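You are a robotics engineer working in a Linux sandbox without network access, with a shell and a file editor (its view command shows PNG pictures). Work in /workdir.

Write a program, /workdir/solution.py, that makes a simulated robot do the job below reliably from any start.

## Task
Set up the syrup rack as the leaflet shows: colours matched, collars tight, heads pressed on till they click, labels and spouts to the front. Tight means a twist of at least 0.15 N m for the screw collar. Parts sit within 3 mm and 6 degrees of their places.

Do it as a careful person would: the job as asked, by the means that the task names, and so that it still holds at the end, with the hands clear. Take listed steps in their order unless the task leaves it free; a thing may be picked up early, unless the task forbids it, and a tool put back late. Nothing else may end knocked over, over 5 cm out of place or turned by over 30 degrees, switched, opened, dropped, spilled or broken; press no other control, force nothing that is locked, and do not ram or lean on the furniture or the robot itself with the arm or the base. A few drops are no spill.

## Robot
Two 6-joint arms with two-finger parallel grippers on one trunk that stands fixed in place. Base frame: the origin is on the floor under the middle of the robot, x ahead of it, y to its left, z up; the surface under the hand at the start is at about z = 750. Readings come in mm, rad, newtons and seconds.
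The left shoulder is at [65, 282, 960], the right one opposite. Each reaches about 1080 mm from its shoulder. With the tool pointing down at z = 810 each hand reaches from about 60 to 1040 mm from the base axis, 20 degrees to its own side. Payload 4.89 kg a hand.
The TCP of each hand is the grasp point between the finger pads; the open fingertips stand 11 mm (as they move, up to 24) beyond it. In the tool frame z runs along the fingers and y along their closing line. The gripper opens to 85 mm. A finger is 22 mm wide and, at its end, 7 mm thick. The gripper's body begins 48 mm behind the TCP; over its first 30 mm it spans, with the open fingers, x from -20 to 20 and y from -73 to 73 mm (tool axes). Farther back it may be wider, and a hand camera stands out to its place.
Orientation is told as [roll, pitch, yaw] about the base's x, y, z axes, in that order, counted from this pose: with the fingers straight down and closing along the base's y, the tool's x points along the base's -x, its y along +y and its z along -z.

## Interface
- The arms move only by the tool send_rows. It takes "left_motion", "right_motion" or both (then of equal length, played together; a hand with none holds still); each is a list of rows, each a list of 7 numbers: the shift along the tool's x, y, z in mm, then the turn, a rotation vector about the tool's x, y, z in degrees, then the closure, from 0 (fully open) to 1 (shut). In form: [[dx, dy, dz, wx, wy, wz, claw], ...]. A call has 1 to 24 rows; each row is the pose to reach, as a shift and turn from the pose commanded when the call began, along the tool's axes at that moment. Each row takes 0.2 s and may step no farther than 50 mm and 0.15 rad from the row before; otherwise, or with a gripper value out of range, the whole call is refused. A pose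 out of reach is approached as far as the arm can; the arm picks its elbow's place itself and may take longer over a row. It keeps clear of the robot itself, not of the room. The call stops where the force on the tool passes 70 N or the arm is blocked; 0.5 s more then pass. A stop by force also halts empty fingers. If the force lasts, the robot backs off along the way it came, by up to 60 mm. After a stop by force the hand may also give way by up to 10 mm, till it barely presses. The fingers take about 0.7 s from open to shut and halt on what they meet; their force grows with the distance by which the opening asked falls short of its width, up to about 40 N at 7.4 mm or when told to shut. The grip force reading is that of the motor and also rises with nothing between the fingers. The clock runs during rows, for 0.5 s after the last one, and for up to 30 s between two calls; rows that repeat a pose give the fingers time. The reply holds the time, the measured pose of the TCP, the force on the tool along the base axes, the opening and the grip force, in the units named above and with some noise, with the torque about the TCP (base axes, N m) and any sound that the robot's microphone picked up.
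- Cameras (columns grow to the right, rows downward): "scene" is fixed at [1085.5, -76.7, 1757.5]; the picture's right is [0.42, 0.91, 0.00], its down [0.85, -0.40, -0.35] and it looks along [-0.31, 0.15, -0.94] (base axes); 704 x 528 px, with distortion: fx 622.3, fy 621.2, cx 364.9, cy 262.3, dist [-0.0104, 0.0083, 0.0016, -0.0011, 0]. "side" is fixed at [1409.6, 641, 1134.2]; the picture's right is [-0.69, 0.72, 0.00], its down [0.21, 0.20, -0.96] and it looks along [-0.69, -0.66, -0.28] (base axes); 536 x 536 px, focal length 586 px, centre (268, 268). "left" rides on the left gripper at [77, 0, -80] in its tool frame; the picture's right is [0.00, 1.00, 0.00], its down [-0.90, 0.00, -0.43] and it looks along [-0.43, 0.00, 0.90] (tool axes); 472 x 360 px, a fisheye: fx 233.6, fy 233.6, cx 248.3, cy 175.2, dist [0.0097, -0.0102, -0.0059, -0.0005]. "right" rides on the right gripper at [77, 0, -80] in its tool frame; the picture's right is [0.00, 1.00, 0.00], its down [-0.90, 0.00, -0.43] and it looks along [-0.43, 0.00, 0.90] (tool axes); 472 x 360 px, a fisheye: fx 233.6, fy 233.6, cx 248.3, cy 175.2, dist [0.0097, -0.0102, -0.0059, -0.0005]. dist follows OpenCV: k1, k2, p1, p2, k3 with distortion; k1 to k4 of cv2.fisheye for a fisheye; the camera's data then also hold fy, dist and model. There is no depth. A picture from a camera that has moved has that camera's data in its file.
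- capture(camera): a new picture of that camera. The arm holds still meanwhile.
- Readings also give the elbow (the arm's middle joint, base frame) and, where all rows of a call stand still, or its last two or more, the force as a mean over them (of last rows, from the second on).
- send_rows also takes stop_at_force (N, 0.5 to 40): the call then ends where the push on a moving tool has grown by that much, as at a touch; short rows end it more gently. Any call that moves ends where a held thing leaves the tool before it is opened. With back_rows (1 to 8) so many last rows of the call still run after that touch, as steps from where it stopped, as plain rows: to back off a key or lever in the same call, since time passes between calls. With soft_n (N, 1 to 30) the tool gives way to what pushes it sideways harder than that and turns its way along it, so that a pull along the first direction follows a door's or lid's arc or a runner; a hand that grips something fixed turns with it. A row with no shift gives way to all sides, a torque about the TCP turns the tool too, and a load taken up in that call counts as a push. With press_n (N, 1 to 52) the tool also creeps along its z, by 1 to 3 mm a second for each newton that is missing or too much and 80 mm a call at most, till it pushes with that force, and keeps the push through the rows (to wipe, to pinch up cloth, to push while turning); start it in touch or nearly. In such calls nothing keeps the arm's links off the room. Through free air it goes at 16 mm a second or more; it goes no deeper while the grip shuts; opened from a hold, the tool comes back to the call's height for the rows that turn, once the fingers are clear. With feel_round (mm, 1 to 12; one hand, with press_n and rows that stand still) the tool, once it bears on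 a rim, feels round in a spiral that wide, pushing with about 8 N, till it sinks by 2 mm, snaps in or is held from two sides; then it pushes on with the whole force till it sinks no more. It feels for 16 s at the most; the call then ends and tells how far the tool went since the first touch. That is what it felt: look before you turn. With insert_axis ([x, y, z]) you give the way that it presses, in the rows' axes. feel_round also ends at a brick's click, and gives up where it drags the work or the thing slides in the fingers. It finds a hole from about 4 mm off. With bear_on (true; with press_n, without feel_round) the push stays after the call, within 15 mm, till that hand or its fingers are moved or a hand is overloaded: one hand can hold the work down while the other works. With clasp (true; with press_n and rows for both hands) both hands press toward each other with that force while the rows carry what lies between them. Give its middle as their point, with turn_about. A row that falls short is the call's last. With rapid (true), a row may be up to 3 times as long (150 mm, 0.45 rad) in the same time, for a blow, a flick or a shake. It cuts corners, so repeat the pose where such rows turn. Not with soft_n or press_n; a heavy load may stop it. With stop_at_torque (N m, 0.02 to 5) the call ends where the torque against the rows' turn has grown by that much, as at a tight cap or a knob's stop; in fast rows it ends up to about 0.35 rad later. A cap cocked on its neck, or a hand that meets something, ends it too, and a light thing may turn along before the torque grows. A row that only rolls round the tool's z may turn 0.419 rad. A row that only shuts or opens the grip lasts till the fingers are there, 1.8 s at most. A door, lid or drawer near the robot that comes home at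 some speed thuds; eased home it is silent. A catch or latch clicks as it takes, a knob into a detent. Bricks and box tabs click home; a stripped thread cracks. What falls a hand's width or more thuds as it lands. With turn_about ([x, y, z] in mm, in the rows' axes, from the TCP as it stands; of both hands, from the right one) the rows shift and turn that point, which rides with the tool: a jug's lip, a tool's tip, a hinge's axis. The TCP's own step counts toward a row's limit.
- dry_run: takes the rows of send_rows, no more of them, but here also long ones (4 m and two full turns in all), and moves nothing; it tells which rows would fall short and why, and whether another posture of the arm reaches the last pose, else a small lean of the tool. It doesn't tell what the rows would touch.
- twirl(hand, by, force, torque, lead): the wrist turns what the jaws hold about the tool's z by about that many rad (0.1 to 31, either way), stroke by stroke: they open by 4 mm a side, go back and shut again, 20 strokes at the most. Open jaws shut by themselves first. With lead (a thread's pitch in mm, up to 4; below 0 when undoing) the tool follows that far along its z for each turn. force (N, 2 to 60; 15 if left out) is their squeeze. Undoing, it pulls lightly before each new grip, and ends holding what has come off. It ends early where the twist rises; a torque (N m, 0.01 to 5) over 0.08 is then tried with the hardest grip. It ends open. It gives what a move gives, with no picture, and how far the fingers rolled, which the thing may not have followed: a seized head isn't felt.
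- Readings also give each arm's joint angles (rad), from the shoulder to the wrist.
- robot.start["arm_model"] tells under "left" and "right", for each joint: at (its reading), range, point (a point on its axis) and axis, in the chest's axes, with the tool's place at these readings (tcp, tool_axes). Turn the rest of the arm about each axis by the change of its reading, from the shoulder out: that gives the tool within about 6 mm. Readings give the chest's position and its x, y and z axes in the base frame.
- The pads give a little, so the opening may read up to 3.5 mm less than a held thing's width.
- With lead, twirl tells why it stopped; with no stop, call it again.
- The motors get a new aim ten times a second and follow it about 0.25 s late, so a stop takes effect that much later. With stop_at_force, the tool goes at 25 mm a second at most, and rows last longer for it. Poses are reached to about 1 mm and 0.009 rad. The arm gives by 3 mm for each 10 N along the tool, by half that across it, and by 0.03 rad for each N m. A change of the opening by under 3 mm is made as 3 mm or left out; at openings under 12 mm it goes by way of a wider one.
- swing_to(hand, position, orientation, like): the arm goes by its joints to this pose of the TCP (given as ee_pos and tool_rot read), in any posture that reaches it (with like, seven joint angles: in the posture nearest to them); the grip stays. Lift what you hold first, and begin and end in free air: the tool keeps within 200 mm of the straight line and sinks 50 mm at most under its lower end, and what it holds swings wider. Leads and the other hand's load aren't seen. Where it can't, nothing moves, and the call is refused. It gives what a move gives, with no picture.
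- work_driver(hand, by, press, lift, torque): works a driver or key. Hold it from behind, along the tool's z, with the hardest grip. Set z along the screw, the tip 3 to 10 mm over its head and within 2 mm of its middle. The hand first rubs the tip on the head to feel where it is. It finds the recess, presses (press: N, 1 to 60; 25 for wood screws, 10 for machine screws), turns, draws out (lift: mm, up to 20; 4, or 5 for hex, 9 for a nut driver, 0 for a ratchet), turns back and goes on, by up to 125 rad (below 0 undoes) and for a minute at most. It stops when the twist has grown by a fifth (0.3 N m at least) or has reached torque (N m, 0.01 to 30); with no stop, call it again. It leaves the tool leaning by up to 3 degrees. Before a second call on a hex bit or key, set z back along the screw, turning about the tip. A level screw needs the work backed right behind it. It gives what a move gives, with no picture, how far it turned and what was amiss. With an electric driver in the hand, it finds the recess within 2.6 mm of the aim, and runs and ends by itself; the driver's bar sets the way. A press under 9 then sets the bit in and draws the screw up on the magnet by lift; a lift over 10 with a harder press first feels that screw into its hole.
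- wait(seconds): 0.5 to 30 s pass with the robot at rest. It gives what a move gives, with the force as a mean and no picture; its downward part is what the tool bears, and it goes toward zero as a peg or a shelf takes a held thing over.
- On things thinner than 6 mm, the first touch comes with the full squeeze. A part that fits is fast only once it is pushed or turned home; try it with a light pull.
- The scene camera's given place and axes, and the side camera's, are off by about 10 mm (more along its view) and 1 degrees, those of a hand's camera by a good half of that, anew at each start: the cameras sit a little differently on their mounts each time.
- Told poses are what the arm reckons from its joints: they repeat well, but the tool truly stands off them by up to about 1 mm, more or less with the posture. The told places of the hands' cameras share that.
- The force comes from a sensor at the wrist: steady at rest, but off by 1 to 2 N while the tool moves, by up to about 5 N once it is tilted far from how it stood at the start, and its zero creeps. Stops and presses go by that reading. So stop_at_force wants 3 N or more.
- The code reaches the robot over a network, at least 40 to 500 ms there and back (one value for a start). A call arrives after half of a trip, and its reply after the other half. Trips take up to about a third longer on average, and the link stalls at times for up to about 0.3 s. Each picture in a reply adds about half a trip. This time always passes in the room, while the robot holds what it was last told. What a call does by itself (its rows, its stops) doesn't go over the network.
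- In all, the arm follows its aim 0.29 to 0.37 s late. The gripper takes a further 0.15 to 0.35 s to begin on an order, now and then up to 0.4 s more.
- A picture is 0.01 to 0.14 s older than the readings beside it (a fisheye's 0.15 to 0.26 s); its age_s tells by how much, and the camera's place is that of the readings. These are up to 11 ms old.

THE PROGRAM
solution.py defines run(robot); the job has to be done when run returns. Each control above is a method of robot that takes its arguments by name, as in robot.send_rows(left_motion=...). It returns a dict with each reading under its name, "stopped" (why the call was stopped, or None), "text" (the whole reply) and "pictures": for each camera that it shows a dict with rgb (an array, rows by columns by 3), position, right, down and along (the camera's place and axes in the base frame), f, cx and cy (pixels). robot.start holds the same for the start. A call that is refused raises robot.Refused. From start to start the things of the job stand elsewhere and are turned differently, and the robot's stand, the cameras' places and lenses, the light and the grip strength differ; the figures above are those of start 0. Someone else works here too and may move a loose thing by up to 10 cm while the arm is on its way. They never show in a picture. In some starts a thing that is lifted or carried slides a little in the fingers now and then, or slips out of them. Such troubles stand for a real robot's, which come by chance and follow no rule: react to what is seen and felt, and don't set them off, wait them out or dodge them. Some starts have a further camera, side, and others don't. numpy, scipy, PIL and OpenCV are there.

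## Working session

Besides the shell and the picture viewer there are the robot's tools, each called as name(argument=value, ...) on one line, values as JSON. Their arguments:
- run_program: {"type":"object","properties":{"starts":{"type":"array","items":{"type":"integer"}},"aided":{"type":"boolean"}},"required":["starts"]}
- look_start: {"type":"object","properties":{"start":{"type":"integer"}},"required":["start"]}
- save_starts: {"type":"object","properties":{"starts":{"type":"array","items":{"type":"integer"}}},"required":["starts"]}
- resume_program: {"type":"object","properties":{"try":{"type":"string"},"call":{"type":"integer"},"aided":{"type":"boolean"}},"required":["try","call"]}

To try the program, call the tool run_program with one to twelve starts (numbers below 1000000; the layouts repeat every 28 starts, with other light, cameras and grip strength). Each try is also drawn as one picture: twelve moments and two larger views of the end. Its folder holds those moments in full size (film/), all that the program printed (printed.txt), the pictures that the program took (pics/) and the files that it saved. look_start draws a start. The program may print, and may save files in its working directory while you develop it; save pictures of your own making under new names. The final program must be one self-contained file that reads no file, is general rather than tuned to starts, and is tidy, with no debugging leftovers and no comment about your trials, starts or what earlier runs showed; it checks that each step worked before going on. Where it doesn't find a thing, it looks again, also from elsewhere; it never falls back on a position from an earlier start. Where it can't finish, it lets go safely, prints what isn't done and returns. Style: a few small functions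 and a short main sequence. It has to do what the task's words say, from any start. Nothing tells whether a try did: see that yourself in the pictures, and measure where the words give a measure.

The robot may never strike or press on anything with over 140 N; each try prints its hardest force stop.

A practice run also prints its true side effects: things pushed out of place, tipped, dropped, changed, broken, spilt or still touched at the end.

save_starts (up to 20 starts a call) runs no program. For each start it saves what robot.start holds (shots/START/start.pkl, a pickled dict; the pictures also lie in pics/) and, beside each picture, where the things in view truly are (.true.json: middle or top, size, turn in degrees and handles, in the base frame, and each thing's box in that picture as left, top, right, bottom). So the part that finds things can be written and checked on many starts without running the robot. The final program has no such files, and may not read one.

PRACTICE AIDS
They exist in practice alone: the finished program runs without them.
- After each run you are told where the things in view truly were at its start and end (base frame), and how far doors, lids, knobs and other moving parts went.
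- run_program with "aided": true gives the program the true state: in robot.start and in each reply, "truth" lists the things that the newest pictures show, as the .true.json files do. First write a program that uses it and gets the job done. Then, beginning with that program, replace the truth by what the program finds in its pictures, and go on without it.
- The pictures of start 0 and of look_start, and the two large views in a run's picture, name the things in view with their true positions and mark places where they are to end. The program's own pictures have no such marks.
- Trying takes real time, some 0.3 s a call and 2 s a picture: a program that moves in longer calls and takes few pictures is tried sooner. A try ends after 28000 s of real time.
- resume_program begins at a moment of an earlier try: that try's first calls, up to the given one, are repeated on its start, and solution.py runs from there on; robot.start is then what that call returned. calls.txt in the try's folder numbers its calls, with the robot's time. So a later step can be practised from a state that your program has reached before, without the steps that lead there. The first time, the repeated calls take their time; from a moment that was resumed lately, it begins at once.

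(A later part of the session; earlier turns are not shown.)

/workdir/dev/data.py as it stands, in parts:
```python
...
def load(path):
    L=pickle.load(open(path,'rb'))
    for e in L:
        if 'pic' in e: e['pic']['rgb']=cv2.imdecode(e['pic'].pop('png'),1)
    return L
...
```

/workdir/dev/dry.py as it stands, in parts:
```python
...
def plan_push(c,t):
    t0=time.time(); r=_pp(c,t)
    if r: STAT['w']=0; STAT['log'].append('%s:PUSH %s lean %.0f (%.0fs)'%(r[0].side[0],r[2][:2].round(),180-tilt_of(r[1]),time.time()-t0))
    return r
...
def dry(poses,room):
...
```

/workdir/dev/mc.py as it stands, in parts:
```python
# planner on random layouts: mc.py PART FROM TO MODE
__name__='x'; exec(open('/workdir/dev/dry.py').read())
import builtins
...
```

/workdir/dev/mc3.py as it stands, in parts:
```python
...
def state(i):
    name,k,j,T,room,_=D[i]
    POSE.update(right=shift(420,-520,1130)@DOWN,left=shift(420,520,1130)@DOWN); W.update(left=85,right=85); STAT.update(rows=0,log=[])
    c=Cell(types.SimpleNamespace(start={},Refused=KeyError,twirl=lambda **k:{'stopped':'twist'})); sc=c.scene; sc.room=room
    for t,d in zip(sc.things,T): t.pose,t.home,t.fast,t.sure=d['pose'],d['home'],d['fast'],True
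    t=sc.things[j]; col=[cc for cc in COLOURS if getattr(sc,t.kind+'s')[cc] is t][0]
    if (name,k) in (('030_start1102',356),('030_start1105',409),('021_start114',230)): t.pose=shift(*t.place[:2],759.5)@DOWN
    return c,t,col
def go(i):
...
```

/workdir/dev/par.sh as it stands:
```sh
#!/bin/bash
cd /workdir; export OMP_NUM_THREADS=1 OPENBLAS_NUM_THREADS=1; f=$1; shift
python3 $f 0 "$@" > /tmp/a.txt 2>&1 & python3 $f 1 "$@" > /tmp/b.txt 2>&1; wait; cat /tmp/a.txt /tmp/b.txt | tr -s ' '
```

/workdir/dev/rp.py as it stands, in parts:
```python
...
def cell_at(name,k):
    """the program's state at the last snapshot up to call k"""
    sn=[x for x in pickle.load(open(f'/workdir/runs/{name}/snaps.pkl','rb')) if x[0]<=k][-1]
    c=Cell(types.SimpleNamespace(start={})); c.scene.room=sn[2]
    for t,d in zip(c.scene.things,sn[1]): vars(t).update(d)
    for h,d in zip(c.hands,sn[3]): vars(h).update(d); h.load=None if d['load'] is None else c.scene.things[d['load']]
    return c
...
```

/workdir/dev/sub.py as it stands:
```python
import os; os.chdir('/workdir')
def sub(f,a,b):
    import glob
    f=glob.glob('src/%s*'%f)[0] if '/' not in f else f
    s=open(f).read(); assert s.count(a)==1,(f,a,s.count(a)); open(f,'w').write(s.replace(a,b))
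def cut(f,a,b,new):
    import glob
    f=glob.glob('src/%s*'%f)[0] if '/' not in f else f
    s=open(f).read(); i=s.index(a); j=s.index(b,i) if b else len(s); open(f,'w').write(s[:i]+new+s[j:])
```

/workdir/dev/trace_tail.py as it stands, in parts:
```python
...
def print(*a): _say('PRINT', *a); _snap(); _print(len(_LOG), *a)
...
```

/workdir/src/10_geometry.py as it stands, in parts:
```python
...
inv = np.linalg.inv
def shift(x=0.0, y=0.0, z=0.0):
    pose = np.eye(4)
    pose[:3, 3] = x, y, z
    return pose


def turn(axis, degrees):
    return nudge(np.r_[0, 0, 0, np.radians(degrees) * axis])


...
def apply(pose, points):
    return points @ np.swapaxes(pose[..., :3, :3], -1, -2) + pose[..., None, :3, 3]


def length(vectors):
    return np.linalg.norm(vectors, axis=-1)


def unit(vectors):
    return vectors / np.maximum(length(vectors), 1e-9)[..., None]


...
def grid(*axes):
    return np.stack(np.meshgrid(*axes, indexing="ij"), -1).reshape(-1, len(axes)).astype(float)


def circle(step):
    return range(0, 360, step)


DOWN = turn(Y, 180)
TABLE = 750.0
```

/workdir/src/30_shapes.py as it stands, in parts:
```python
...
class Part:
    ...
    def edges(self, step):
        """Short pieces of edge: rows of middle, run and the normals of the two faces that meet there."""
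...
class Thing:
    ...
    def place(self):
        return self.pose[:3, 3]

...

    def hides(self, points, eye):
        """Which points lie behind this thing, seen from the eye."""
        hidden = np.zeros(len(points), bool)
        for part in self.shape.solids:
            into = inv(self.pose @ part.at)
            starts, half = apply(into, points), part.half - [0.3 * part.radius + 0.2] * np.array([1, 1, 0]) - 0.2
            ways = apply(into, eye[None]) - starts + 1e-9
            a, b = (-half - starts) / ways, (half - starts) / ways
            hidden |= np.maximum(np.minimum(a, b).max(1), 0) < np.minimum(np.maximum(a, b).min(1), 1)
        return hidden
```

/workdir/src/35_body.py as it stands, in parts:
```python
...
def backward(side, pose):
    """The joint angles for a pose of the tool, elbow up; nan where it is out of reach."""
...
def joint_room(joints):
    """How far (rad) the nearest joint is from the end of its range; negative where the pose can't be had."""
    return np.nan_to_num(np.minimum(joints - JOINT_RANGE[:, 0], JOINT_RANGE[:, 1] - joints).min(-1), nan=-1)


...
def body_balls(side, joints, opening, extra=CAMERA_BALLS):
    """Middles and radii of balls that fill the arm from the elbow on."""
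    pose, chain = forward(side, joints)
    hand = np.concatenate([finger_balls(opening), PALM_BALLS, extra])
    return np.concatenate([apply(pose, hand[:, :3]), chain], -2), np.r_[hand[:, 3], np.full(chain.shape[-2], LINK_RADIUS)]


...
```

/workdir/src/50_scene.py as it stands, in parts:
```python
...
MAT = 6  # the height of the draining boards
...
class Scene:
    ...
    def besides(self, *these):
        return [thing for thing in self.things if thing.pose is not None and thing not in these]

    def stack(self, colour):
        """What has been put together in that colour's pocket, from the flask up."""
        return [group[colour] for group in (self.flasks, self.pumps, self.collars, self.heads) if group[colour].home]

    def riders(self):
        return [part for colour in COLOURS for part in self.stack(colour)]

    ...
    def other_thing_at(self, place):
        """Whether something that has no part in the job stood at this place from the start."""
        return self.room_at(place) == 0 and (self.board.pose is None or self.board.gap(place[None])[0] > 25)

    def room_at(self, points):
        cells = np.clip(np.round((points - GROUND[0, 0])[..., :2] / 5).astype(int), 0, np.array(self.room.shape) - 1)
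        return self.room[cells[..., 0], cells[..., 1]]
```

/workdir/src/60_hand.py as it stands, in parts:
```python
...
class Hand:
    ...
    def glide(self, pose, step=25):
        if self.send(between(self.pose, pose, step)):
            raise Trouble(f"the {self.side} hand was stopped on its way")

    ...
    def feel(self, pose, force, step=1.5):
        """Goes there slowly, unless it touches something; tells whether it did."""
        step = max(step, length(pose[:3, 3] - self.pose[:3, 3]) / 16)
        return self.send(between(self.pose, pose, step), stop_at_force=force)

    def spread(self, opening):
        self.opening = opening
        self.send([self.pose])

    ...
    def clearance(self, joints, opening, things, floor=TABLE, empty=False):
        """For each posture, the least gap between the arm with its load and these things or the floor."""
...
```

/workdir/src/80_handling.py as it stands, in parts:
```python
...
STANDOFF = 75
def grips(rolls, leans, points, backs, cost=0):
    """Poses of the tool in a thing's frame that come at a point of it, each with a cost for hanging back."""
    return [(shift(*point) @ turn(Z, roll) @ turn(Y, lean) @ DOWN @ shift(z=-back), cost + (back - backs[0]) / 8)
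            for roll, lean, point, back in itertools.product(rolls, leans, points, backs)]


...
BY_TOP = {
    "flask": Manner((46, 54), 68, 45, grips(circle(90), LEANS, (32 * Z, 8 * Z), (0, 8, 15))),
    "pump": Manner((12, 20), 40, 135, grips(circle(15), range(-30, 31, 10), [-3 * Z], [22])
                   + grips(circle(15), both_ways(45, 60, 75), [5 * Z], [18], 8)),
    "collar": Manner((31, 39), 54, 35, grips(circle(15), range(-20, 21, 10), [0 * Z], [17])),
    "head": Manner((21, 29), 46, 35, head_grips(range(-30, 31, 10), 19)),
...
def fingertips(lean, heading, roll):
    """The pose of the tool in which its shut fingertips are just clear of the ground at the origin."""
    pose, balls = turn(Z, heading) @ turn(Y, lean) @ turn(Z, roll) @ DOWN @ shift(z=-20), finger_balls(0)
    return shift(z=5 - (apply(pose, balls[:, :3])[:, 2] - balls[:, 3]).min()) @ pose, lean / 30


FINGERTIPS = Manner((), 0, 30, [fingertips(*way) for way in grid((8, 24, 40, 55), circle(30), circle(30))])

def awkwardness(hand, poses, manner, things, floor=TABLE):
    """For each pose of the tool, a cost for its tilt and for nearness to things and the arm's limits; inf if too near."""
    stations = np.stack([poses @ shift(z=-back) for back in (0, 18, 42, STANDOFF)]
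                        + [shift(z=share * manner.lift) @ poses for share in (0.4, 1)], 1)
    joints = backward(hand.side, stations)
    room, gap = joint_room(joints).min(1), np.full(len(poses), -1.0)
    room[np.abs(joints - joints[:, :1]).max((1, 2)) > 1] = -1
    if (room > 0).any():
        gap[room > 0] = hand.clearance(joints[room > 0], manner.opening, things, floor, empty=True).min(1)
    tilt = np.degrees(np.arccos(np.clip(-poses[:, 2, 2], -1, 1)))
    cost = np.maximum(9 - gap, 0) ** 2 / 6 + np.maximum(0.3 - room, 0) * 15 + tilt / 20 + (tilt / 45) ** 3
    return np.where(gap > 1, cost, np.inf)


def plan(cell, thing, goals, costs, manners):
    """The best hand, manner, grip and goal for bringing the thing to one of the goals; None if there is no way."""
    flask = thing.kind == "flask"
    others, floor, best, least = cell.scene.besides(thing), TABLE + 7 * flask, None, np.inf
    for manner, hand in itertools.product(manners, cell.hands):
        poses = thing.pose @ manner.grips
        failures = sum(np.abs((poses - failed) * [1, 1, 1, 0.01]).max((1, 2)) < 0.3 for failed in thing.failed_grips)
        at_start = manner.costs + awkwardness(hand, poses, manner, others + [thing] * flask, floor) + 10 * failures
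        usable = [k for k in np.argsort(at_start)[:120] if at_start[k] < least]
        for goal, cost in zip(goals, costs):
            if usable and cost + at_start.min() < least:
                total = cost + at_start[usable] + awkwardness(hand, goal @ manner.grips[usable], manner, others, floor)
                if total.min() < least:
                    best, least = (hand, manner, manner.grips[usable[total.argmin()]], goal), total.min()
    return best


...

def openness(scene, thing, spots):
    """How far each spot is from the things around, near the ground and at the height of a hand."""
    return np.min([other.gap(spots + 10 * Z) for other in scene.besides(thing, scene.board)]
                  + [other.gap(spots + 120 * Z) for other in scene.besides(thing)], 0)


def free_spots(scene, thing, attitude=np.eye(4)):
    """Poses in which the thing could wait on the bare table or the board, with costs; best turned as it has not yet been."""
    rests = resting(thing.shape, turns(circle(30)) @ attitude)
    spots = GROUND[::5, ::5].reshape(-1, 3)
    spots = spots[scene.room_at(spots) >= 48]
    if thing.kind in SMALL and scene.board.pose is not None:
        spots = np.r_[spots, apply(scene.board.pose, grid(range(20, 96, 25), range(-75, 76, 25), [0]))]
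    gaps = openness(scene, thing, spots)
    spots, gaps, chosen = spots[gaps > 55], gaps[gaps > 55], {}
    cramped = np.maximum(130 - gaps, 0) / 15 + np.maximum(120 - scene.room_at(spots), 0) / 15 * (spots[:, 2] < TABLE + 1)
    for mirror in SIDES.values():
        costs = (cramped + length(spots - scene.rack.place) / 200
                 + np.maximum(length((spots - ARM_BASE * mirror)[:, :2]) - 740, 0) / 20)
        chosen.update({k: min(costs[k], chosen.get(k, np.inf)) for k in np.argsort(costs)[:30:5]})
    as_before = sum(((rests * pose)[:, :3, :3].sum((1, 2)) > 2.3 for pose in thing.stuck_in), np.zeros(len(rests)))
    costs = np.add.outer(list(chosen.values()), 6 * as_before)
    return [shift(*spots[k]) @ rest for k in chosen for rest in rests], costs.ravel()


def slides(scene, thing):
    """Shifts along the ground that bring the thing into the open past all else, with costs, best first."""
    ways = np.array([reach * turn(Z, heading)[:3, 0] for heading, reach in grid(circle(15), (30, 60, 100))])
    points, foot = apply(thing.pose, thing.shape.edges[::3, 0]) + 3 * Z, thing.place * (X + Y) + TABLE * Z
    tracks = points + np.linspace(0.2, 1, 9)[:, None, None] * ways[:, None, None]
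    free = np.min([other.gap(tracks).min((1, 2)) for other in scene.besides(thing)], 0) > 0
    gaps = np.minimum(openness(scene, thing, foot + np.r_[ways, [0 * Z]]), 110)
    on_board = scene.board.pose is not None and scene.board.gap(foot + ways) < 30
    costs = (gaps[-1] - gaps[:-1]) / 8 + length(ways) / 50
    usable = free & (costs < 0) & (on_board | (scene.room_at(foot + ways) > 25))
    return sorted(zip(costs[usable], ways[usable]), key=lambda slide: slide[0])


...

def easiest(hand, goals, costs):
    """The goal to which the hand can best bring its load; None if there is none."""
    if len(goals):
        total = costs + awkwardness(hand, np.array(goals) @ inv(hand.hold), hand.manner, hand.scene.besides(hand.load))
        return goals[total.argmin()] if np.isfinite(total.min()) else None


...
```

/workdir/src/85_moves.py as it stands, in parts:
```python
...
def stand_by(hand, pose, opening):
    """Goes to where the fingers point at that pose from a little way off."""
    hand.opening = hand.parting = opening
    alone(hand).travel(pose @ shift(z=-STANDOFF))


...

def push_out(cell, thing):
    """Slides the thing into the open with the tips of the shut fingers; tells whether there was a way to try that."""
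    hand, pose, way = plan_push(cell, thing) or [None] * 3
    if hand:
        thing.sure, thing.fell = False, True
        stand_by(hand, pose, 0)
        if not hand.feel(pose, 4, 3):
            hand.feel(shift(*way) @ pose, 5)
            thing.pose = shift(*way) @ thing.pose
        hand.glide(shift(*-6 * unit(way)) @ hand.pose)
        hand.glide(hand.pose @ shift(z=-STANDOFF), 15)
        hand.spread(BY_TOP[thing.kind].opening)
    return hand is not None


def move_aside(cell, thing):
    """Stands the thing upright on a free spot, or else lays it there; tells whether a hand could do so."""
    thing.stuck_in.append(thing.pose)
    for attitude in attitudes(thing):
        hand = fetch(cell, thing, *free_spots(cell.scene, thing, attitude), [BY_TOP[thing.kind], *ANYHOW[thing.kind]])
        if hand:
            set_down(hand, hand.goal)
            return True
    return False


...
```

```bash
cd /workdir; cat > /tmp/p1.py <<'E'
import sys; sys.argv=sys.argv[:1]
exec(open('/workdir/dev/mc3.py').read())
ims=[]
def st2001():
    c=cell_at('028_start2001',2000); sc=c.scene; t=sc.heads['orange']; t.home=t.fast=False; t.pose=shift(631,119,762)@turn(Z,0)@DOWN; return c,t,'orange'
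for i in (43,91,85,106,40,50):
    c,t,col=state(i); sc=c.scene; S=slides(sc,t); print(i,t,len(S),[(round(a,1),b[:2].round()) for a,b in S[:6]])
    im=np.zeros((440,440,3),np.uint8); f=lambda p:(int(220+1.3*(p[1]-t.place[1])),int(220+1.3*(p[0]-t.place[0])))
    for o in sc.besides():
        for p in apply(o.pose,o.shape.edges[:,0]): cv2.circle(im,f(p),1,(0,0,255) if o is t else (255,255,255) if p[2]>800 else (120,120,0),-1)
    for a,b in S: cv2.line(im,f(t.place),f(t.place+b),(0,255,0))
    cv2.putText(im,str(i),(5,20),0,0.6,(255,255,0)); cv2.rectangle(im,(0,0),(439,439),(80,80,80)); ims.append(im)
cv2.imwrite('/workdir/view/p1.png',np.vstack([np.hstack(ims[:3]),np.hstack(ims[3:])]))
E
python3 /tmp/p1.py
```

```text
43 orange head 1 [(np.float64(-0.3), array([-29.,   8.]))]
91 collar 2 [(np.float64(-0.6), array([29., -8.])), (np.float64(-0.2), array([ 58., -16.]))]
85 collar 4 [(np.float64(-1.3), array([29.,  8.])), (np.float64(-0.7), array([30.,  0.])), (np.float64(-0.5), array([26., 15.])), (np.float64(-0.0), array([60.,  0.]))]
106 cream head 26 [(np.float64(-8.7), array([87., 50.])), (np.float64(-7.4), array([97., 26.])), (np.float64(-7.3), array([71., 71.])), (np.float64(-5.9), array([50., 87.])), (np.float64(-5.8), array([58., 16.])), (np.float64(-5.1), array([52., 30.]))]
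40 cream pump 0 []
50 cream pump 0 []
```

View /workdir/view/p1.png

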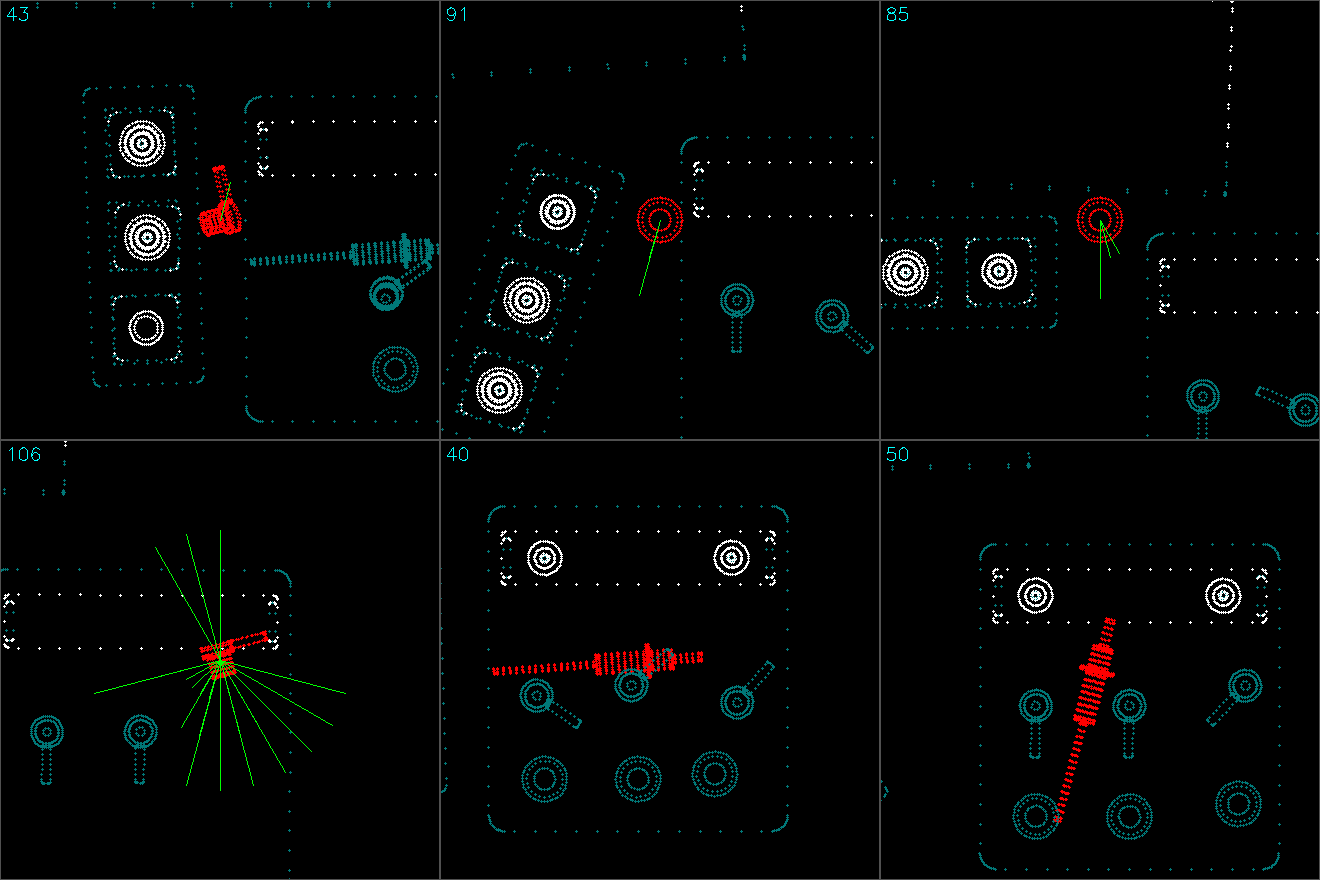

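```bash
cd /workdir; python3 - <<'E'
exec(open('/workdir/dev/sub.py').read())
sub('50','''    def room_at(self, points):''','''    def over_board(self, points, margin=0):
        return self.board.pose is not None and self.board.gap(points * (X + Y) + (TABLE + MAT) * Z) < margin + 1

    def gap(self, points):
        """The distance from each point to whatever else is not bare table; that may be as tall as a cup."""
        room, above = self.room_at(points), np.maximum(points[..., 2] - TABLE - 70, 0)
        return np.where(self.over_board(points, room + 25), np.inf, np.hypot(room, above))

    def room_at(self, points):''')
sub('50','''        return self.room_at(place) == 0 and (self.board.pose is None or self.board.gap(place[None])[0] > 25)''',
'''        return self.room_at(place) == 0 and not self.over_board(place[None], 25)''')
sub('80','''                total = cost + at_start[usable] + awkwardness(hand, goal @ manner.grips[usable], manner, others, floor)
''','''                at_goal = awkwardness(hand, goal @ manner.grips[usable], manner, others + [cell.scene], floor)
                total = cost + at_start[usable] + at_goal
''')
cut('80','def openness(scene','def free_spots','''def openness(scene, thing, spots):
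    """How far each spot is from the things around: near the ground, and at the height of a hand."""
    return np.array([np.min([other.gap(spots + 10 * Z) for other in scene.besides(thing, scene.board)], 0),
                     np.min([other.gap(spots + 120 * Z) for other in scene.besides(thing)], 0)])


''')
sub('80','gaps = openness(scene, thing, spots)\n','gaps = openness(scene, thing, spots).min(0)\n')
cut('80','def slides(scene','def easiest','''def slides(scene, thing, foot):
    """Shifts along the ground that bring the thing into the open past all else, with costs, best first."""
    ways = np.array([reach * turn(Z, heading)[:3, 0] for heading, reach in grid(circle(10), (30, 60, 100, 150))])
    points = apply(thing.pose, thing.shape.edges[::3, 0])
    tracks = points + (foot[2] + 1 - points[:, 2].min()) * Z + np.linspace(0.2, 1, 12)[:, None, None] * ways[:, None, None]
    brushed = np.min([other.gap(tracks).min((1, 2)) for other in scene.besides(thing)], 0)
    gaps = np.minimum(openness(scene, thing, foot + np.r_[ways, [0 * Z]]), [[40], [110]]).sum(0)
    costs = (gaps[-1] - gaps[:-1]) / 8 + length(ways) / 50 + np.maximum(-brushed, 0)
    usable = np.flatnonzero((brushed > -2.9) & (costs < 0) & (scene.gap(foot + ways) > 25))
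    return [(costs[k], ways[k]) for k in usable[np.argsort(costs[usable])]]


def plan_push(cell, thing):
    """The best hand, first pose of the tool and shift for pushing the thing into the open; None if there is no way."""
    scene, best, least = cell.scene, None, np.inf
    foot = thing.place * (X + Y) + (TABLE + MAT * np.any(scene.over_board(thing.place[None]))) * Z
    points, others = apply(thing.pose, thing.shape.edges[:, 0]) - foot, [scene, *scene.besides(thing)]
    for (cost, way), hand, start in itertools.product(slides(scene, thing, foot), cell.hands, (12, 28)):
        if cost + 3 < least:
            behind = start - (points[np.abs(points @ np.cross(Z, unit(way))) < 12] @ unit(way)).min()
            poses = shift(*foot - behind * unit(way)) @ FINGERTIPS.grips
            total = cost + start / 10 + awkwardness(hand, poses, FINGERTIPS, others + [thing])
            way = way + (start - 8) * unit(way)
            for share in np.linspace(1, 0.15, 6):
                usable = total < least
                total[usable] += awkwardness(hand, shift(*share * way) @ poses[usable], FINGERTIPS, others) / 6
            if total.min() < least:
                best, least = (hand, poses[total.argmin()], way), total.min()
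    return best


''')
sub('80',"balls[:, 3]).min()) @ pose, lean / 30","balls[:, 3]).min()) @ pose, 0")
E
time dev/par.sh dev/mc3.py "[4,40,50,54,96,98,104,106,108,31,43,45,69,85,91,97]" | cut -c1-330
```

```text
Still running in the background as job /tmp/bash_jobs.1000/5c90169e238d (pid 16549).
```

```bash
cd /workdir; cat /tmp/a.txt /tmp/b.txt | tr -s ' ' | cut -c1-330
```

```text
OK 4 018114 526 green head tilt 55 board [17. 5.] rack [-187. -200.] 87s | l:PUSH [41. 49.] lean 8 (86s) l:green_head 8>60 ANY
FAIL 50 021128 117 cream pump tilt 93 board [-36. -23.] rack [-135. -232.] 190s NOGRIP | l:green_head 15>15 ANY l:PUSH [60. 22.] lean 40 (53s) l:PUSH [ 26. -22.] lean 8 (54s) r:collar 30>30 ANY l:cream_head 30>30 l:PUSH [ 29. -17.] lean 8 (44s)
OK 96 0301109 313 collar tilt 89 board [ 73. -164.] rack [-134. -12.] 145s | l:PUSH [ 52. -90.] lean 40 (142s) r:collar 18>90 ANY LYING r:collar 45>45 ANY
OK 104 0301116 782 cream head tilt 62 board [ 22. -104.] rack [-100. -103.] 83s | l:PUSH [29. 17.] lean 24 (71s) l:cream_head 3>60 ANY l:cream_head 10>10
OK 108 0301122 123 cream pump tilt 85 board [ -81. -224.] rack [ 4. -66.] 22s | l:PUSH [-33. -6.] lean 24 (20s) l:cream_pump 20>105 ANY LYING r:cream_pump 55>30
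FAIL 43 018130 876 orange head tilt 71 board [ -30. -135.] rack [ 10. -59.] 47s NOGRIP | l:green_head 19>30
FAIL 40 018130 105 cream pump tilt 88 board [-7. 17.] rack [ -19. -210.] 99s NOGRIP | l:PUSH [ 12. -32.] lean 24 (7s) r:orange_head 10>10 l:PUSH [34. 0.] lean 8 (36s) l:PUSH [ 6. 33.] lean 8 (20s)
```

```bash
cd /workdir; kill -- -$(cat /tmp/bash_jobs.1000/5c90169e238d/pid); cat /tmp/a.txt /tmp/b.txt | tr -s ' ' | cut -c1-230 | tail -n +7; python3 - <<'E'
exec(open('/workdir/dev/sub.py').read())
sub('80','''    room, gap = joint_room(joints).min(1), np.full(len(poses), -1.0)
    room[np.abs(joints - joints[:, :1]).max((1, 2)) > 1] = -1
    if (room > 0).any():
        gap[room > 0] = hand.clearance(joints[room > 0], manner.opening, things, floor, empty=True).min(1)
''','''    room = joint_room(joints).min(1)
    gap = np.where((room > 0) & (np.abs(joints - joints[:, :1]).max((1, 2)) <= 1), np.inf, 0)
    for station in np.moveaxis(joints, 1, 0):
        free = gap > 1
        if free.any():
            gap[free] = np.minimum(gap[free], hand.clearance(station[free], manner.opening, things, floor, empty=True))
''')
sub('80','grid(circle(10), (30, 60, 100, 150))','grid(circle(15), (40, 90, 150))')
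sub('80','if cost + 3 < least:','if cost + 12 < least:')
sub('80','''            way = way + (start - 8) * unit(way)
''','')
sub('80','''        if cost + 12 < least:
            behind = start -''','''        if cost + 12 < least:
            behind = start -''')
sub('80','grid((8, 24, 40, 55), circle(30), circle(30))','grid((12, 30, 45, 60), circle(30), circle(30))')
E
time timeout 550 dev/par.sh dev/mc3.py "[4,54,96,98,104,106,108,31,43,45,69,85,91,97]" | cut -c1-330
```

```text
OK 69 021147 159 cream pump tilt 85 board [-26. -9.] rack [307. -8.] 38s | l:PUSH [ 9. 49.] lean 24 (37s) l:cream_pump 40>45
FAIL 40 018130 105 cream pump tilt 88 board [-7. 17.] rack [ -19. -210.] 99s NOGRIP | l:PUSH [ 12. -32.] lean 24 (7s) r:orange_head 10>10 l:PUSH [34. 0.] lean 8 (36s) l:PUSH [ 6. 33.] lean 8 (20s)
OK 4 018114 526 green head tilt 55 board [17. 5.] rack [-187. -200.] 2s | l:PUSH [40. 0.] lean 30 (1s) l:green_head 8>60 ANY
OK 96 0301109 313 collar tilt 89 board [ 73. -164.] rack [-134. -12.] 7s | l:PUSH [ 45. -78.] lean 30 (5s) r:collar 18>90 ANY LYING r:collar 45>45 ANY
OK 104 0301116 782 cream head tilt 62 board [ 22. -104.] rack [-100. -103.] 3s | l:PUSH [90. 0.] lean 12 (2s) l:cream_head 3>60 ANY l:cream_head 10>10
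OK 108 0301122 123 cream pump tilt 85 board [ -81. -224.] rack [ 4. -66.] 3s | l:PUSH [-39. -10.] lean 12 (2s) l:cream_pump 20>105 ANY LYING r:cream_pump 55>30
FAIL 43 018130 876 orange head tilt 71 board [ -30. -135.] rack [ 10. -59.] 7s NOGRIP | l:green_head 19>30
OK 69 021147 159 cream pump tilt 85 board [-26. -9.] rack [307. -8.] 2s | l:PUSH [10. 39.] lean 30 (2s) l:cream_pump 55>30
FAIL 91 0301105 409 collar tilt 180 board [ -62. -131.] rack [ 90. -78.] 25s NOGRIP | l:green_head 10>10
FAIL 54 021140 166 cream pump tilt 83 board [-120. 31.] rack [-224. -240.] 54s NOGRIP | l:PUSH [-10. -39.] lean 30 (9s)
FAIL 98 0301109 733 green head tilt 177 board [-180. -81.] rack [ 57. -196.] 4s NOGRIP |
OK 106 0301120 356 cream head tilt 89 board [-56. 61.] rack [-289. -203.] 4s | l:PUSH [ 0. 150.] lean 30 (3s) l:cream_head 44>45 ANY
FAIL 31 018125 487 orange head tilt 74 board [-63. -45.] rack [ 121. -162.] 36s NOGRIP | l:PUSH [ 10. -39.] lean 45 (17s) l:PUSH [ 20. -35.] lean 45 (12s) l:green_head 10>10
OK 45 018136 170 orange pump tilt 86 board [-19. -58.] rack [ -69. -160.] 4s | l:PUSH [ 28. -28.] lean 30 (1s) l:orange_pump 19>105 ANY LYING l:orange_pump 11>75
FAIL 85 0301102 356 collar tilt 180 board [-136. -151.] rack [148. 40.] 2s NOGRIP |
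OK 97 0301109 448 cream head tilt 13 board [-55. 61.] rack [-117. -270.] 2s | l:PUSH [ 0. 150.] lean 30 (2s) l:cream_head 23>10
real	1m46.471s
user	1m59.322s
sys	0m0.529s
```

```bash
cd /workdir; cat > /tmp/p2.py <<'E'
import sys; sys.argv=sys.argv[:1]
exec(open('/workdir/dev/mc3.py').read())
ims=[]
for i in (43,91,85,98,54,31):
    c,t,col=state(i); sc=scene=c.scene
    foot = t.place * (X + Y) + (TABLE + MAT * np.any(scene.over_board(t.place[None]))) * Z
    S=slides(sc,t,foot); print(i,t,len(S))
    points=apply(t.pose,t.shape.edges[:,0])-foot
    for cost,way in S[:7]:
        out=[]
        for hand in c.hands:
          for start in (12,28):
            behind = start - (points[np.abs(points @ np.cross(Z, unit(way))) < 12] @ unit(way)).min()
            poses = shift(*foot - behind * unit(way)) @ FINGERTIPS.grips
            r=[]
            for oth in (sc.besides(t),[sc]+sc.besides(t)):
                a=np.isfinite(awkwardness(hand,poses,FINGERTIPS,oth+[t])); n=a.sum()
                for sh in (1,0.66,0.33):
                    if a.any(): a[a]=np.isfinite(awkwardness(hand,shift(*sh*way)@poses[a],FINGERTIPS,oth))
                r.append('%d>%d'%(n,a.sum()))
            out.append('/'.join(r))
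        print('   %.1f'%cost,way[:2].round(),*out)
    P=grid(np.arange(220)*2-220+t.place[0],np.arange(220)*2-220+t.place[1],[TABLE]); g=np.clip(sc.gap(P),0,60).reshape(220,220)
    im=cv2.resize(np.stack([120-2*g,0*g,0*g],-1).astype(np.uint8),(440,440)); f=lambda p:(int(220+(p[1]-t.place[1])),int(220+(p[0]-t.place[0])))
    for o in sc.besides():
        for p in apply(o.pose,o.shape.edges[:,0]): cv2.circle(im,f(p),0,(0,0,255) if o is t else (255,255,255) if p[2]>800 else (200,200,0),-1)
    for a,b in S: cv2.line(im,f(t.place),f(t.place+b),(0,255,0))
    cv2.putText(im,str(i),(5,20),0,0.6,(255,255,0)); cv2.rectangle(im,(0,0),(439,439),(80,80,80)); ims.append(im)
cv2.imwrite('/workdir/view/p1.png',np.vstack([np.hstack(ims[:3]),np.hstack(ims[3:])]))
E
python3 /tmp/p2.py
```

```text
43 orange head 2
   -1.6 [87. 23.] 0>0/0>0 0>0/0>0 0>0/0>0 0>0/0>0
   -0.2 [39. 10.] 0>0/0>0 0>0/0>0 0>0/0>0 0>0/0>0
91 collar 11
   -5.8 [150.   0.] 0>0/0>0 0>0/0>0 0>0/0>0 0>0/0>0
   -4.8 [90.  0.] 0>0/0>0 0>0/0>0 0>0/0>0 0>0/0>0
   -3.3 [87. 23.] 0>0/0>0 0>0/0>0 0>0/0>0 0>0/0>0
   -3.0 [145.  39.] 0>0/0>0 0>0/0>0 0>0/0>0 0>0/0>0
   -2.7 [ 39. -10.] 0>0/0>0 0>0/0>0 0>0/0>0 0>0/0>0
   -2.7 [-87. -23.] 0>0/0>0 1>0/1>0 13>0/13>0 11>0/11>0
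   -2.6 [ 87. -23.] 0>0/0>0 0>0/0>0 0>0/0>0 0>0/0>0
85 collar 1
   -3.6 [150.   0.] 0>0/0>0 0>0/0>0 0>0/0>0 0>0/0>0
98 green head 5
   -3.4 [-39. 145.] 9>0/0>0 18>0/4>0 8>0/1>0 17>1/5>0
   -2.1 [ 23. -87.] 10>0/7>0 29>0/25>0 65>4/23>0 106>8/45>0
   -1.2 [ 0. 90.] 12>0/2>0 24>0/1>0 10>0/2>0 22>1/1>0
   -0.3 [-23.  87.] 9>0/0>0 18>0/4>0 8>0/1>0 17>2/5>0
   -0.0 [  0. 150.] 12>0/2>0 24>0/1>0 10>0/2>0 22>1/1>0
54 cream pump 29
   -7.9 [-78.  45.] 0>0/0>0 0>0/0>0 0>0/0>0 1>1/0>0
   -7.7 [-145.   39.] 0>0/0>0 0>0/0>0 0>0/0>0 1>1/1>0
   -7.7 [-87.  23.] 0>0/0>0 0>0/0>0 0>0/0>0 1>1/1>0
   -7.1 [-90.   0.] 0>0/0>0 0>0/0>0 0>0/0>0 1>1/1>0
   -6.5 [-39. 145.] 0>0/0>0 0>0/0>0 2>2/0>0 2>2/0>0
   -6.2 [-64.  64.] 0>0/0>0 0>0/0>0 0>0/0>0 0>0/0>0
   -5.0 [  0. 150.] 12>0/5>0 11>0/8>0 14>1/7>0 10>0/7>0
31 orange head 40
   -9.5 [145. -39.] 0>0/0>0 0>0/0>0 10>0/7>0 24>0/17>0
   -9.1 [ 87. -23.] 0>0/0>0 0>0/0>0 10>0/7>0 24>0/17>0
   -8.9 [150.   0.] 0>0/0>0 0>0/0>0 1>0/1>0 3>0/1>0
   -8.8 [90.  0.] 0>0/0>0 0>0/0>0 1>0/1>0 3>0/1>0
   -8.5 [130. -75.] 0>0/0>0 0>0/0>0 7>0/6>0 27>0/22>0
   -8.2 [106. 106.] 0>0/0>0 0>0/0>0 1>0/1>0 0>0/0>0
   -8.0 [ 78. -45.] 0>0/0>0 0>0/0>0 7>0/6>0 27>0/22>0
```

View /workdir/view/p1.png

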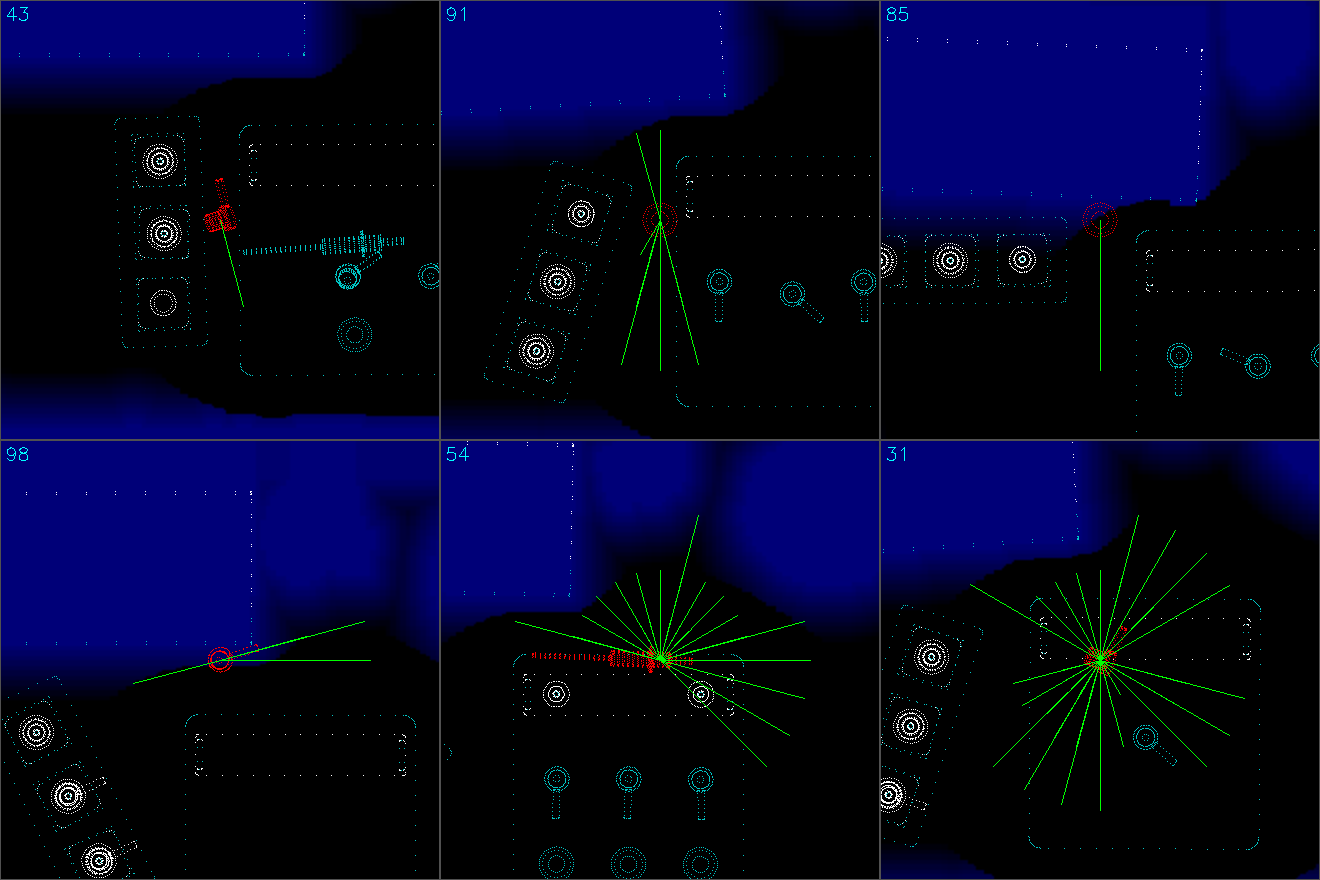

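```bash
cd /workdir; python3 - <<'E'
exec(open('/workdir/dev/sub.py').read())
sub('30','''    def hides(self, points, eye):''','''    def stands_by(self, points, margin):
        """Whether the thing stands on the table within that margin of the spot under each point."""
        return self.pose is not None and self.gap(points * (X + Y) + TABLE * Z) < margin

    def hides(self, points, eye):''')
cut('50','    def over_board(','    def room_at(','''    def gap(self, points):
        """The distance from each point to things that have no part in the job, which may be as tall as a cup."""
        room, above = self.room_at(points), np.maximum(points[..., 2] - TABLE - 70, 0)
        known = self.board.stands_by(points, room + 25) | self.leaflet.stands_by(points, room + 25)
        return np.where(known, np.inf, np.hypot(room, above))

''')
sub('50','not self.over_board(place[None], 25)','not self.board.stands_by(place[None], 25)')
sub('80','np.any(scene.over_board(thing.place[None]))','np.any(scene.board.stands_by(thing.place[None], 1))')
sub('80','(40, 90, 150)','(20, 45, 90, 150)')
sub('80','''            for share in np.linspace(1, 0.15, 6):
                usable = total < least
                total[usable] += awkwardness(hand, shift(*share * way) @ poses[usable], FINGERTIPS, others) / 6
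            if total.min() < least:
                best, least = (hand, poses[total.argmin()], way), total.min()
''','''            stroke = way + (start - 8) * unit(way)
            for share in np.linspace(1, 0.15, 6):
                usable = total < least
                total[usable] += awkwardness(hand, shift(*share * stroke) @ poses[usable], FINGERTIPS, others) / 6
            if total.min() < least:
                best, least = (hand, poses[total.argmin()], stroke), total.min()
''')
E
cat > /tmp/add.py <<'E'
exec(open('/workdir/dev/rp.py').read())
import copy
D=pickle.load(open('/workdir/cache/drops.pkl','rb'))[:110]
S=pickle.load(open('/workdir/runs/028_start2001/snaps.pkl','rb'))[-1]
for yaw in (0,90,180,270):
    T=copy.deepcopy(S[1]); j=[i for i,d in enumerate(T) if (d['kind'],d['colour'])==('head','orange')][0]
    T[j].update(pose=shift(631,119,762)@turn(Z,yaw)@DOWN@shift(y=14),home=False,fast=False)
    D.append(('027_start2001',yaw,j,T,S[2],''))
pickle.dump(D,open('/workdir/cache/drops.pkl','wb'))
E
python3 /tmp/add.py; time timeout 570 dev/par.sh dev/mc3.py "[110,111,112,113,54,98,31,43,85,91,106,97]" | cut -c1-330
```

```text
FAIL 110 0272001 0 orange head tilt 180 board [ -99. -126.] rack [129. -73.] 16s NOGRIP |
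FAIL 112 0272001 180 orange head tilt 180 board [ -99. -154.] rack [120. -46.] 18s NOGRIP |
FAIL 54 021140 166 cream pump tilt 83 board [-120. 31.] rack [-224. -240.] 67s NOGRIP | l:PUSH [-13. -47.] lean 30 (16s)
OK 31 018125 487 orange head tilt 74 board [-63. -45.] rack [ 121. -162.] 45s the right hand has no clear way | l:PUSH [ 6. -23.] lean 45 (21s) r:orange_head 35>90 ANY LYING gap -4 l:PUSH [ 6. -23.] lean 45 (21s) l:orange_head 32>90 ANY LYING l:orange_head 24>60 ANY
FAIL 85 0301102 356 collar tilt 180 board [-136. -151.] rack [148. 40.] 2s NOGRIP |
OK 106 0301120 356 cream head tilt 89 board [-56. 61.] rack [-289. -203.] 5s | l:PUSH [ 0. 154.] lean 30 (4s) l:cream_head 44>45 ANY
OK 111 0272001 90 orange head tilt 180 board [-113. -140.] rack [138. -56.] 16s | l:PUSH [-23. 6.] lean 45 (13s) r:orange_head 15>165 ANY LYING gap -7 r:orange_head 45>135 ANY LYING r:orange_head 24>60 ANY
FAIL 113 0272001 270 orange head tilt 180 board [ -85. -140.] rack [111. -64.] 25s NOGRIP |
FAIL 98 0301109 733 green head tilt 177 board [-180. -81.] rack [ 57. -196.] 6s NOGRIP |
FAIL 43 018130 876 orange head tilt 71 board [ -30. -135.] rack [ 10. -59.] 15s NOGRIP | l:PUSH [-40. 0.] lean 30 (7s) l:green_head 19>30
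FAIL 91 0301105 409 collar tilt 180 board [ -62. -131.] rack [ 90. -78.] 27s NOGRIP | l:green_head 10>10
OK 97 0301109 448 cream head tilt 13 board [-55. 61.] rack [-117. -270.] 2s | l:PUSH [ 0. 170.] lean 30 (2s) l:cream_head 23>10
real	2m33.345s
user	3m10.313s
sys	0m0.559s
```

```bash
cd /workdir; python3 - <<'E'
exec(open('/workdir/dev/sub.py').read())
cut('80','def openness(scene','def free_spots','''def openness(things, spots):
    """How far each spot is from these things: near the ground, and at the height of a hand."""
    return np.array([np.min([thing.gap(spots + 10 * Z) for thing in things if thing.kind != "board"], 0),
                     np.min([thing.gap(spots + 120 * Z) for thing in things], 0)])


''')
sub('80','openness(scene, thing, spots).min(0)','openness(scene.besides(thing), spots).min(0)')
cut('80','def slides(scene','def easiest','''def foot_of(scene, thing):
    return thing.place * (X + Y) + (TABLE + MAT * np.any(scene.board.stands_by(thing.place[None], 1))) * Z


def slides(scene, thing, group):
    """Shifts of the group along the ground, past all else, that give the thing more room: cost, shift and group."""
    ways = np.array([reach * turn(Z, heading)[:3, 0] for heading, reach in grid(circle(15), (20, 45, 90, 150))])
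    points, others = apply(group[0].pose, group[0].shape.edges[::3, 0]), scene.besides(*group)
    points[:, 2] += foot_of(scene, group[0])[2] + 1 - points[:, 2].min()
    tracks = points + np.linspace(0.2, 1, 12)[:, None, None] * ways[:, None, None]
    brushed = np.min([other.gap(tracks).min((1, 2)) for other in others], 0)
    walls, sense, effort = (others, 1, 0.02) if thing in group else (group, -1, 0.1)
    gaps = np.minimum(openness(walls, foot_of(scene, thing) + sense * np.r_[ways, [0 * Z]]), [[40], [110]]).sum(0)
    costs = (gaps[-1] - gaps[:-1]) / 8 + effort * length(ways) + np.maximum(-brushed, 0)
    usable = (brushed > -2.9) & (costs < 0) & (scene.gap(tracks[:, -1]).min(1) > 10)
    return [(cost, way, group) for cost, way in zip(costs[usable], ways[usable])]


def plan_push(cell, thing):
    """The best hand, first pose of the tool, stroke and things to push, so as to free the thing; None if there is no way."""
    scene, best, least = cell.scene, None, np.inf
    options = slides(scene, thing, [thing]) + slides(scene, thing, [scene.rack, *scene.riders()])
    for (cost, way, group), hand, gap in itertools.product(sorted(options, key=lambda o: o[0]), cell.hands, (12, 28)):
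        if cost + 12 < least:
            foot, ahead, others = foot_of(scene, group[0]), unit(way), [scene, *scene.besides(*group)]
            points = apply(group[0].pose, group[0].shape.edges[:, 0]) - foot
            rear = (points[np.abs(points @ np.cross(Z, ahead)) < 12] @ ahead).min()
            poses, stroke = shift(*foot + (rear - gap) * ahead) @ FINGERTIPS.grips, way + (gap - 8) * ahead
            total = cost + gap / 10 + awkwardness(hand, poses, FINGERTIPS, others + group)
            for share in np.linspace(1, 0.15, 6):
                usable = total < least
                total[usable] += awkwardness(hand, shift(*share * stroke) @ poses[usable], FINGERTIPS, others) / 6
            if total.min() < least:
                best, least = (hand, poses[total.argmin()], stroke, group), total.min()
    return best


''')
cut('85','def push_out(','def move_aside','''def push_free(cell, thing):
    """Slides the thing, or the rack that hems it in, with the tips of the shut fingers; tells whether a hand could try."""
    hand, pose, stroke, group = plan_push(cell, thing) or [None] * 4
    if hand:
        stand_by(hand, pose, 0)
        thing.sure = group[0].sure = False
        if not hand.feel(pose, 4, 3):
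            hand.feel(shift(*stroke) @ pose, 5 if thing in group else 30)
            for each in group:
                each.pose = hand.pose @ inv(pose) @ shift(*-10 * unit(stroke)) @ each.pose
            hand.glide(shift(*-20 * unit(stroke)) @ hand.pose, 10)
        hand.glide(hand.pose @ shift(z=-STANDOFF), 15)
        hand.spread(BY_TOP[thing.kind].opening)
    return hand is not None


''')
sub('85','push_out(cell, thing)','push_free(cell, thing)')
sub('dev/dry.py',"'%s:PUSH %s lean %.0f (%.0fs)'%(r[0].side[0],","'%s:PUSH %s %s lean %.0f (%.0fs)'%(r[0].side[0],r[3][0].kind,")
E
time timeout 570 dev/par.sh dev/mc3.py "[110,111,112,113,96,98,31,43,85,91,106,108]" | cut -c1-330
```

```text
OK 110 0272001 0 orange head tilt 180 board [ -99. -126.] rack [129. -73.] 10s | l:PUSH rack [ -0. -49.] lean 30 (6s) r:orange_head 15>165 ANY LYING r:orange_head 45>135 ANY LYING r:orange_head 24>60 ANY
OK 112 0272001 180 orange head tilt 180 board [ -99. -154.] rack [120. -46.] 11s | l:PUSH rack [ 33. -56.] lean 30 (3s) l:orange_head 15>165 ANY LYING l:orange_head 60>120 ANY LYING l:orange_head 24>60 ANY
OK 96 0301109 313 collar tilt 89 board [ 73. -164.] rack [-134. -12.] 12s | l:PUSH collar [ 47. -81.] lean 30 (10s) r:collar 18>90 ANY LYING r:collar 45>45 ANY
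OK 31 018125 487 orange head tilt 74 board [-63. -45.] rack [ 121. -162.] 101s | l:PUSH head [ 6. -23.] lean 45 (21s) l:PUSH head [ 6. -23.] lean 45 (23s) l:PUSH head [ 6. -23.] lean 45 (23s) l:PUSH rack [-40. 0.] lean 30 (16s) l:PUSH head [ 44. 164.] lean 30 (16s) l:orange_head 44>30 ANY
FAIL 85 0301102 356 collar tilt 180 board [-136. -151.] rack [148. 40.] 3s NOGRIP |
OK 106 0301120 356 cream head tilt 89 board [-56. 61.] rack [-289. -203.] 4s | l:PUSH head [ 0. 154.] lean 30 (3s) l:cream_head 44>45 ANY
OK 111 0272001 90 orange head tilt 180 board [-113. -140.] rack [138. -56.] 17s | l:PUSH rack [ 33. -56.] lean 30 (6s) l:orange_head 15>165 ANY LYING l:orange_head 15>165 ANY LYING l:orange_head 30>150 ANY LYING l:orange_head 24>60 ANY
OK 113 0272001 270 orange head tilt 180 board [ -85. -140.] rack [111. -64.] 8s | l:PUSH rack [ -0. -49.] lean 30 (3s) r:orange_head 30>150 ANY LYING gap -2 gap -11 r:orange_head 45>135 ANY LYING r:orange_head 24>60 ANY
FAIL 98 0301109 733 green head tilt 177 board [-180. -81.] rack [ 57. -196.] 4s NOGRIP |
OK 43 018130 876 orange head tilt 71 board [ -30. -135.] rack [ 10. -59.] 14s | l:PUSH rack [-13. -47.] lean 30 (4s) r:PUSH rack [-10. -39.] lean 12 (6s) l:orange_head 28>90 ANY LYING l:orange_head 6>90 ANY LYING l:orange_head 39>45 ANY
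OK 91 0301105 409 collar tilt 180 board [ -62. -131.] rack [ 90. -78.] 44s | r:PUSH rack [-17. -63.] lean 12 (4s) l:PUSH rack [-40. 0.] lean 30 (15s) l:PUSH collar [-47. -13.] lean 30 (19s) r:collar 15>165 ANY LYING r:collar 45>135 ANY LYING r:collar 45>45 ANY
OK 108 0301122 123 cream pump tilt 85 board [ -81. -224.] rack [ 4. -66.] 10s | l:PUSH rack [-13. -47.] lean 30 (9s) l:cream_pump 16>75
real	2m21.664s
user	3m10.007s
sys	0m0.448s
```

```bash
cd /workdir; cat > /tmp/p3.py <<'E'
import sys; sys.argv=sys.argv[:1]
exec(open('/workdir/dev/mc3.py').read())
_s=Hand.send
def send(h,poses,**o):
    if STAT.get('travel'):
        J=backward(h.side,np.array(poses))
        for t in h.scene.besides(h.load):
            g=h.clearance(J,h.width,[t],floor=0)
            if g.min()<2:
                k=g.argmin(); m,r=body_balls(h.side,J[k],h.width); b=(t.gap(m)-r).argmin()
                print('   ',h.side,'load',h.load,'vs',t,'gap %.0f at row %d/%d'%(g.min(),k,len(g)),poses[k][:3,3].round(),'ball',apply(inv(poses[k]),m[b][None]).round(),r[b],(t.gap(m)-r).min().round())
    return _s(h,poses,**o)
Hand.send=send
go(113)
E
python3 /tmp/p3.py; grep -h "gap" /tmp/mc3_a.txt | cut -c1-250
```

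```text
    right load None vs cream head gap -2 at row 28/32 [691.  65. 913.] ball [[ 77.  14. -90.]] 26.0 -2.0
    right load orange head vs board gap -11 at row 1/43 [640. 132. 850.] ball [[ -6. -30. -27.]] 10.0 -11.0
    right load orange head vs green head gap -4 at row 1/43 [640. 132. 850.] ball [[  -0.   -0. -115.]] 44.0 -4.0
OK   113 0272001 270 orange head tilt 180 board [ -85. -140.] rack [111. -64.] 7s | l:PUSH rack [ -0. -49.] lean 30 (2s) r:orange_head 30>150 ANY LYING gap -2 gap -11 r:orange_head 45>135 ANY LYING r:orange_head 24>60 ANY
OK 88 0301104 1277 green head tilt 96 board [ -60. -101.] rack [ 77. -152.] 4s | l:green_head 34>90 ANY LYING gap 3 l:green_head 6>90 ANY LYING l:green_head 6>90 ANY LYING l:green_head 24>60 ANY
OK 21 018120 491 orange head tilt 176 board [-34. -89.] rack [ -46. -151.] 13s | l:orange_head 31>150 ANY LYING gap 2 l:orange_head 6>90 ANY LYING l:orange_head 24>60 ANY
```

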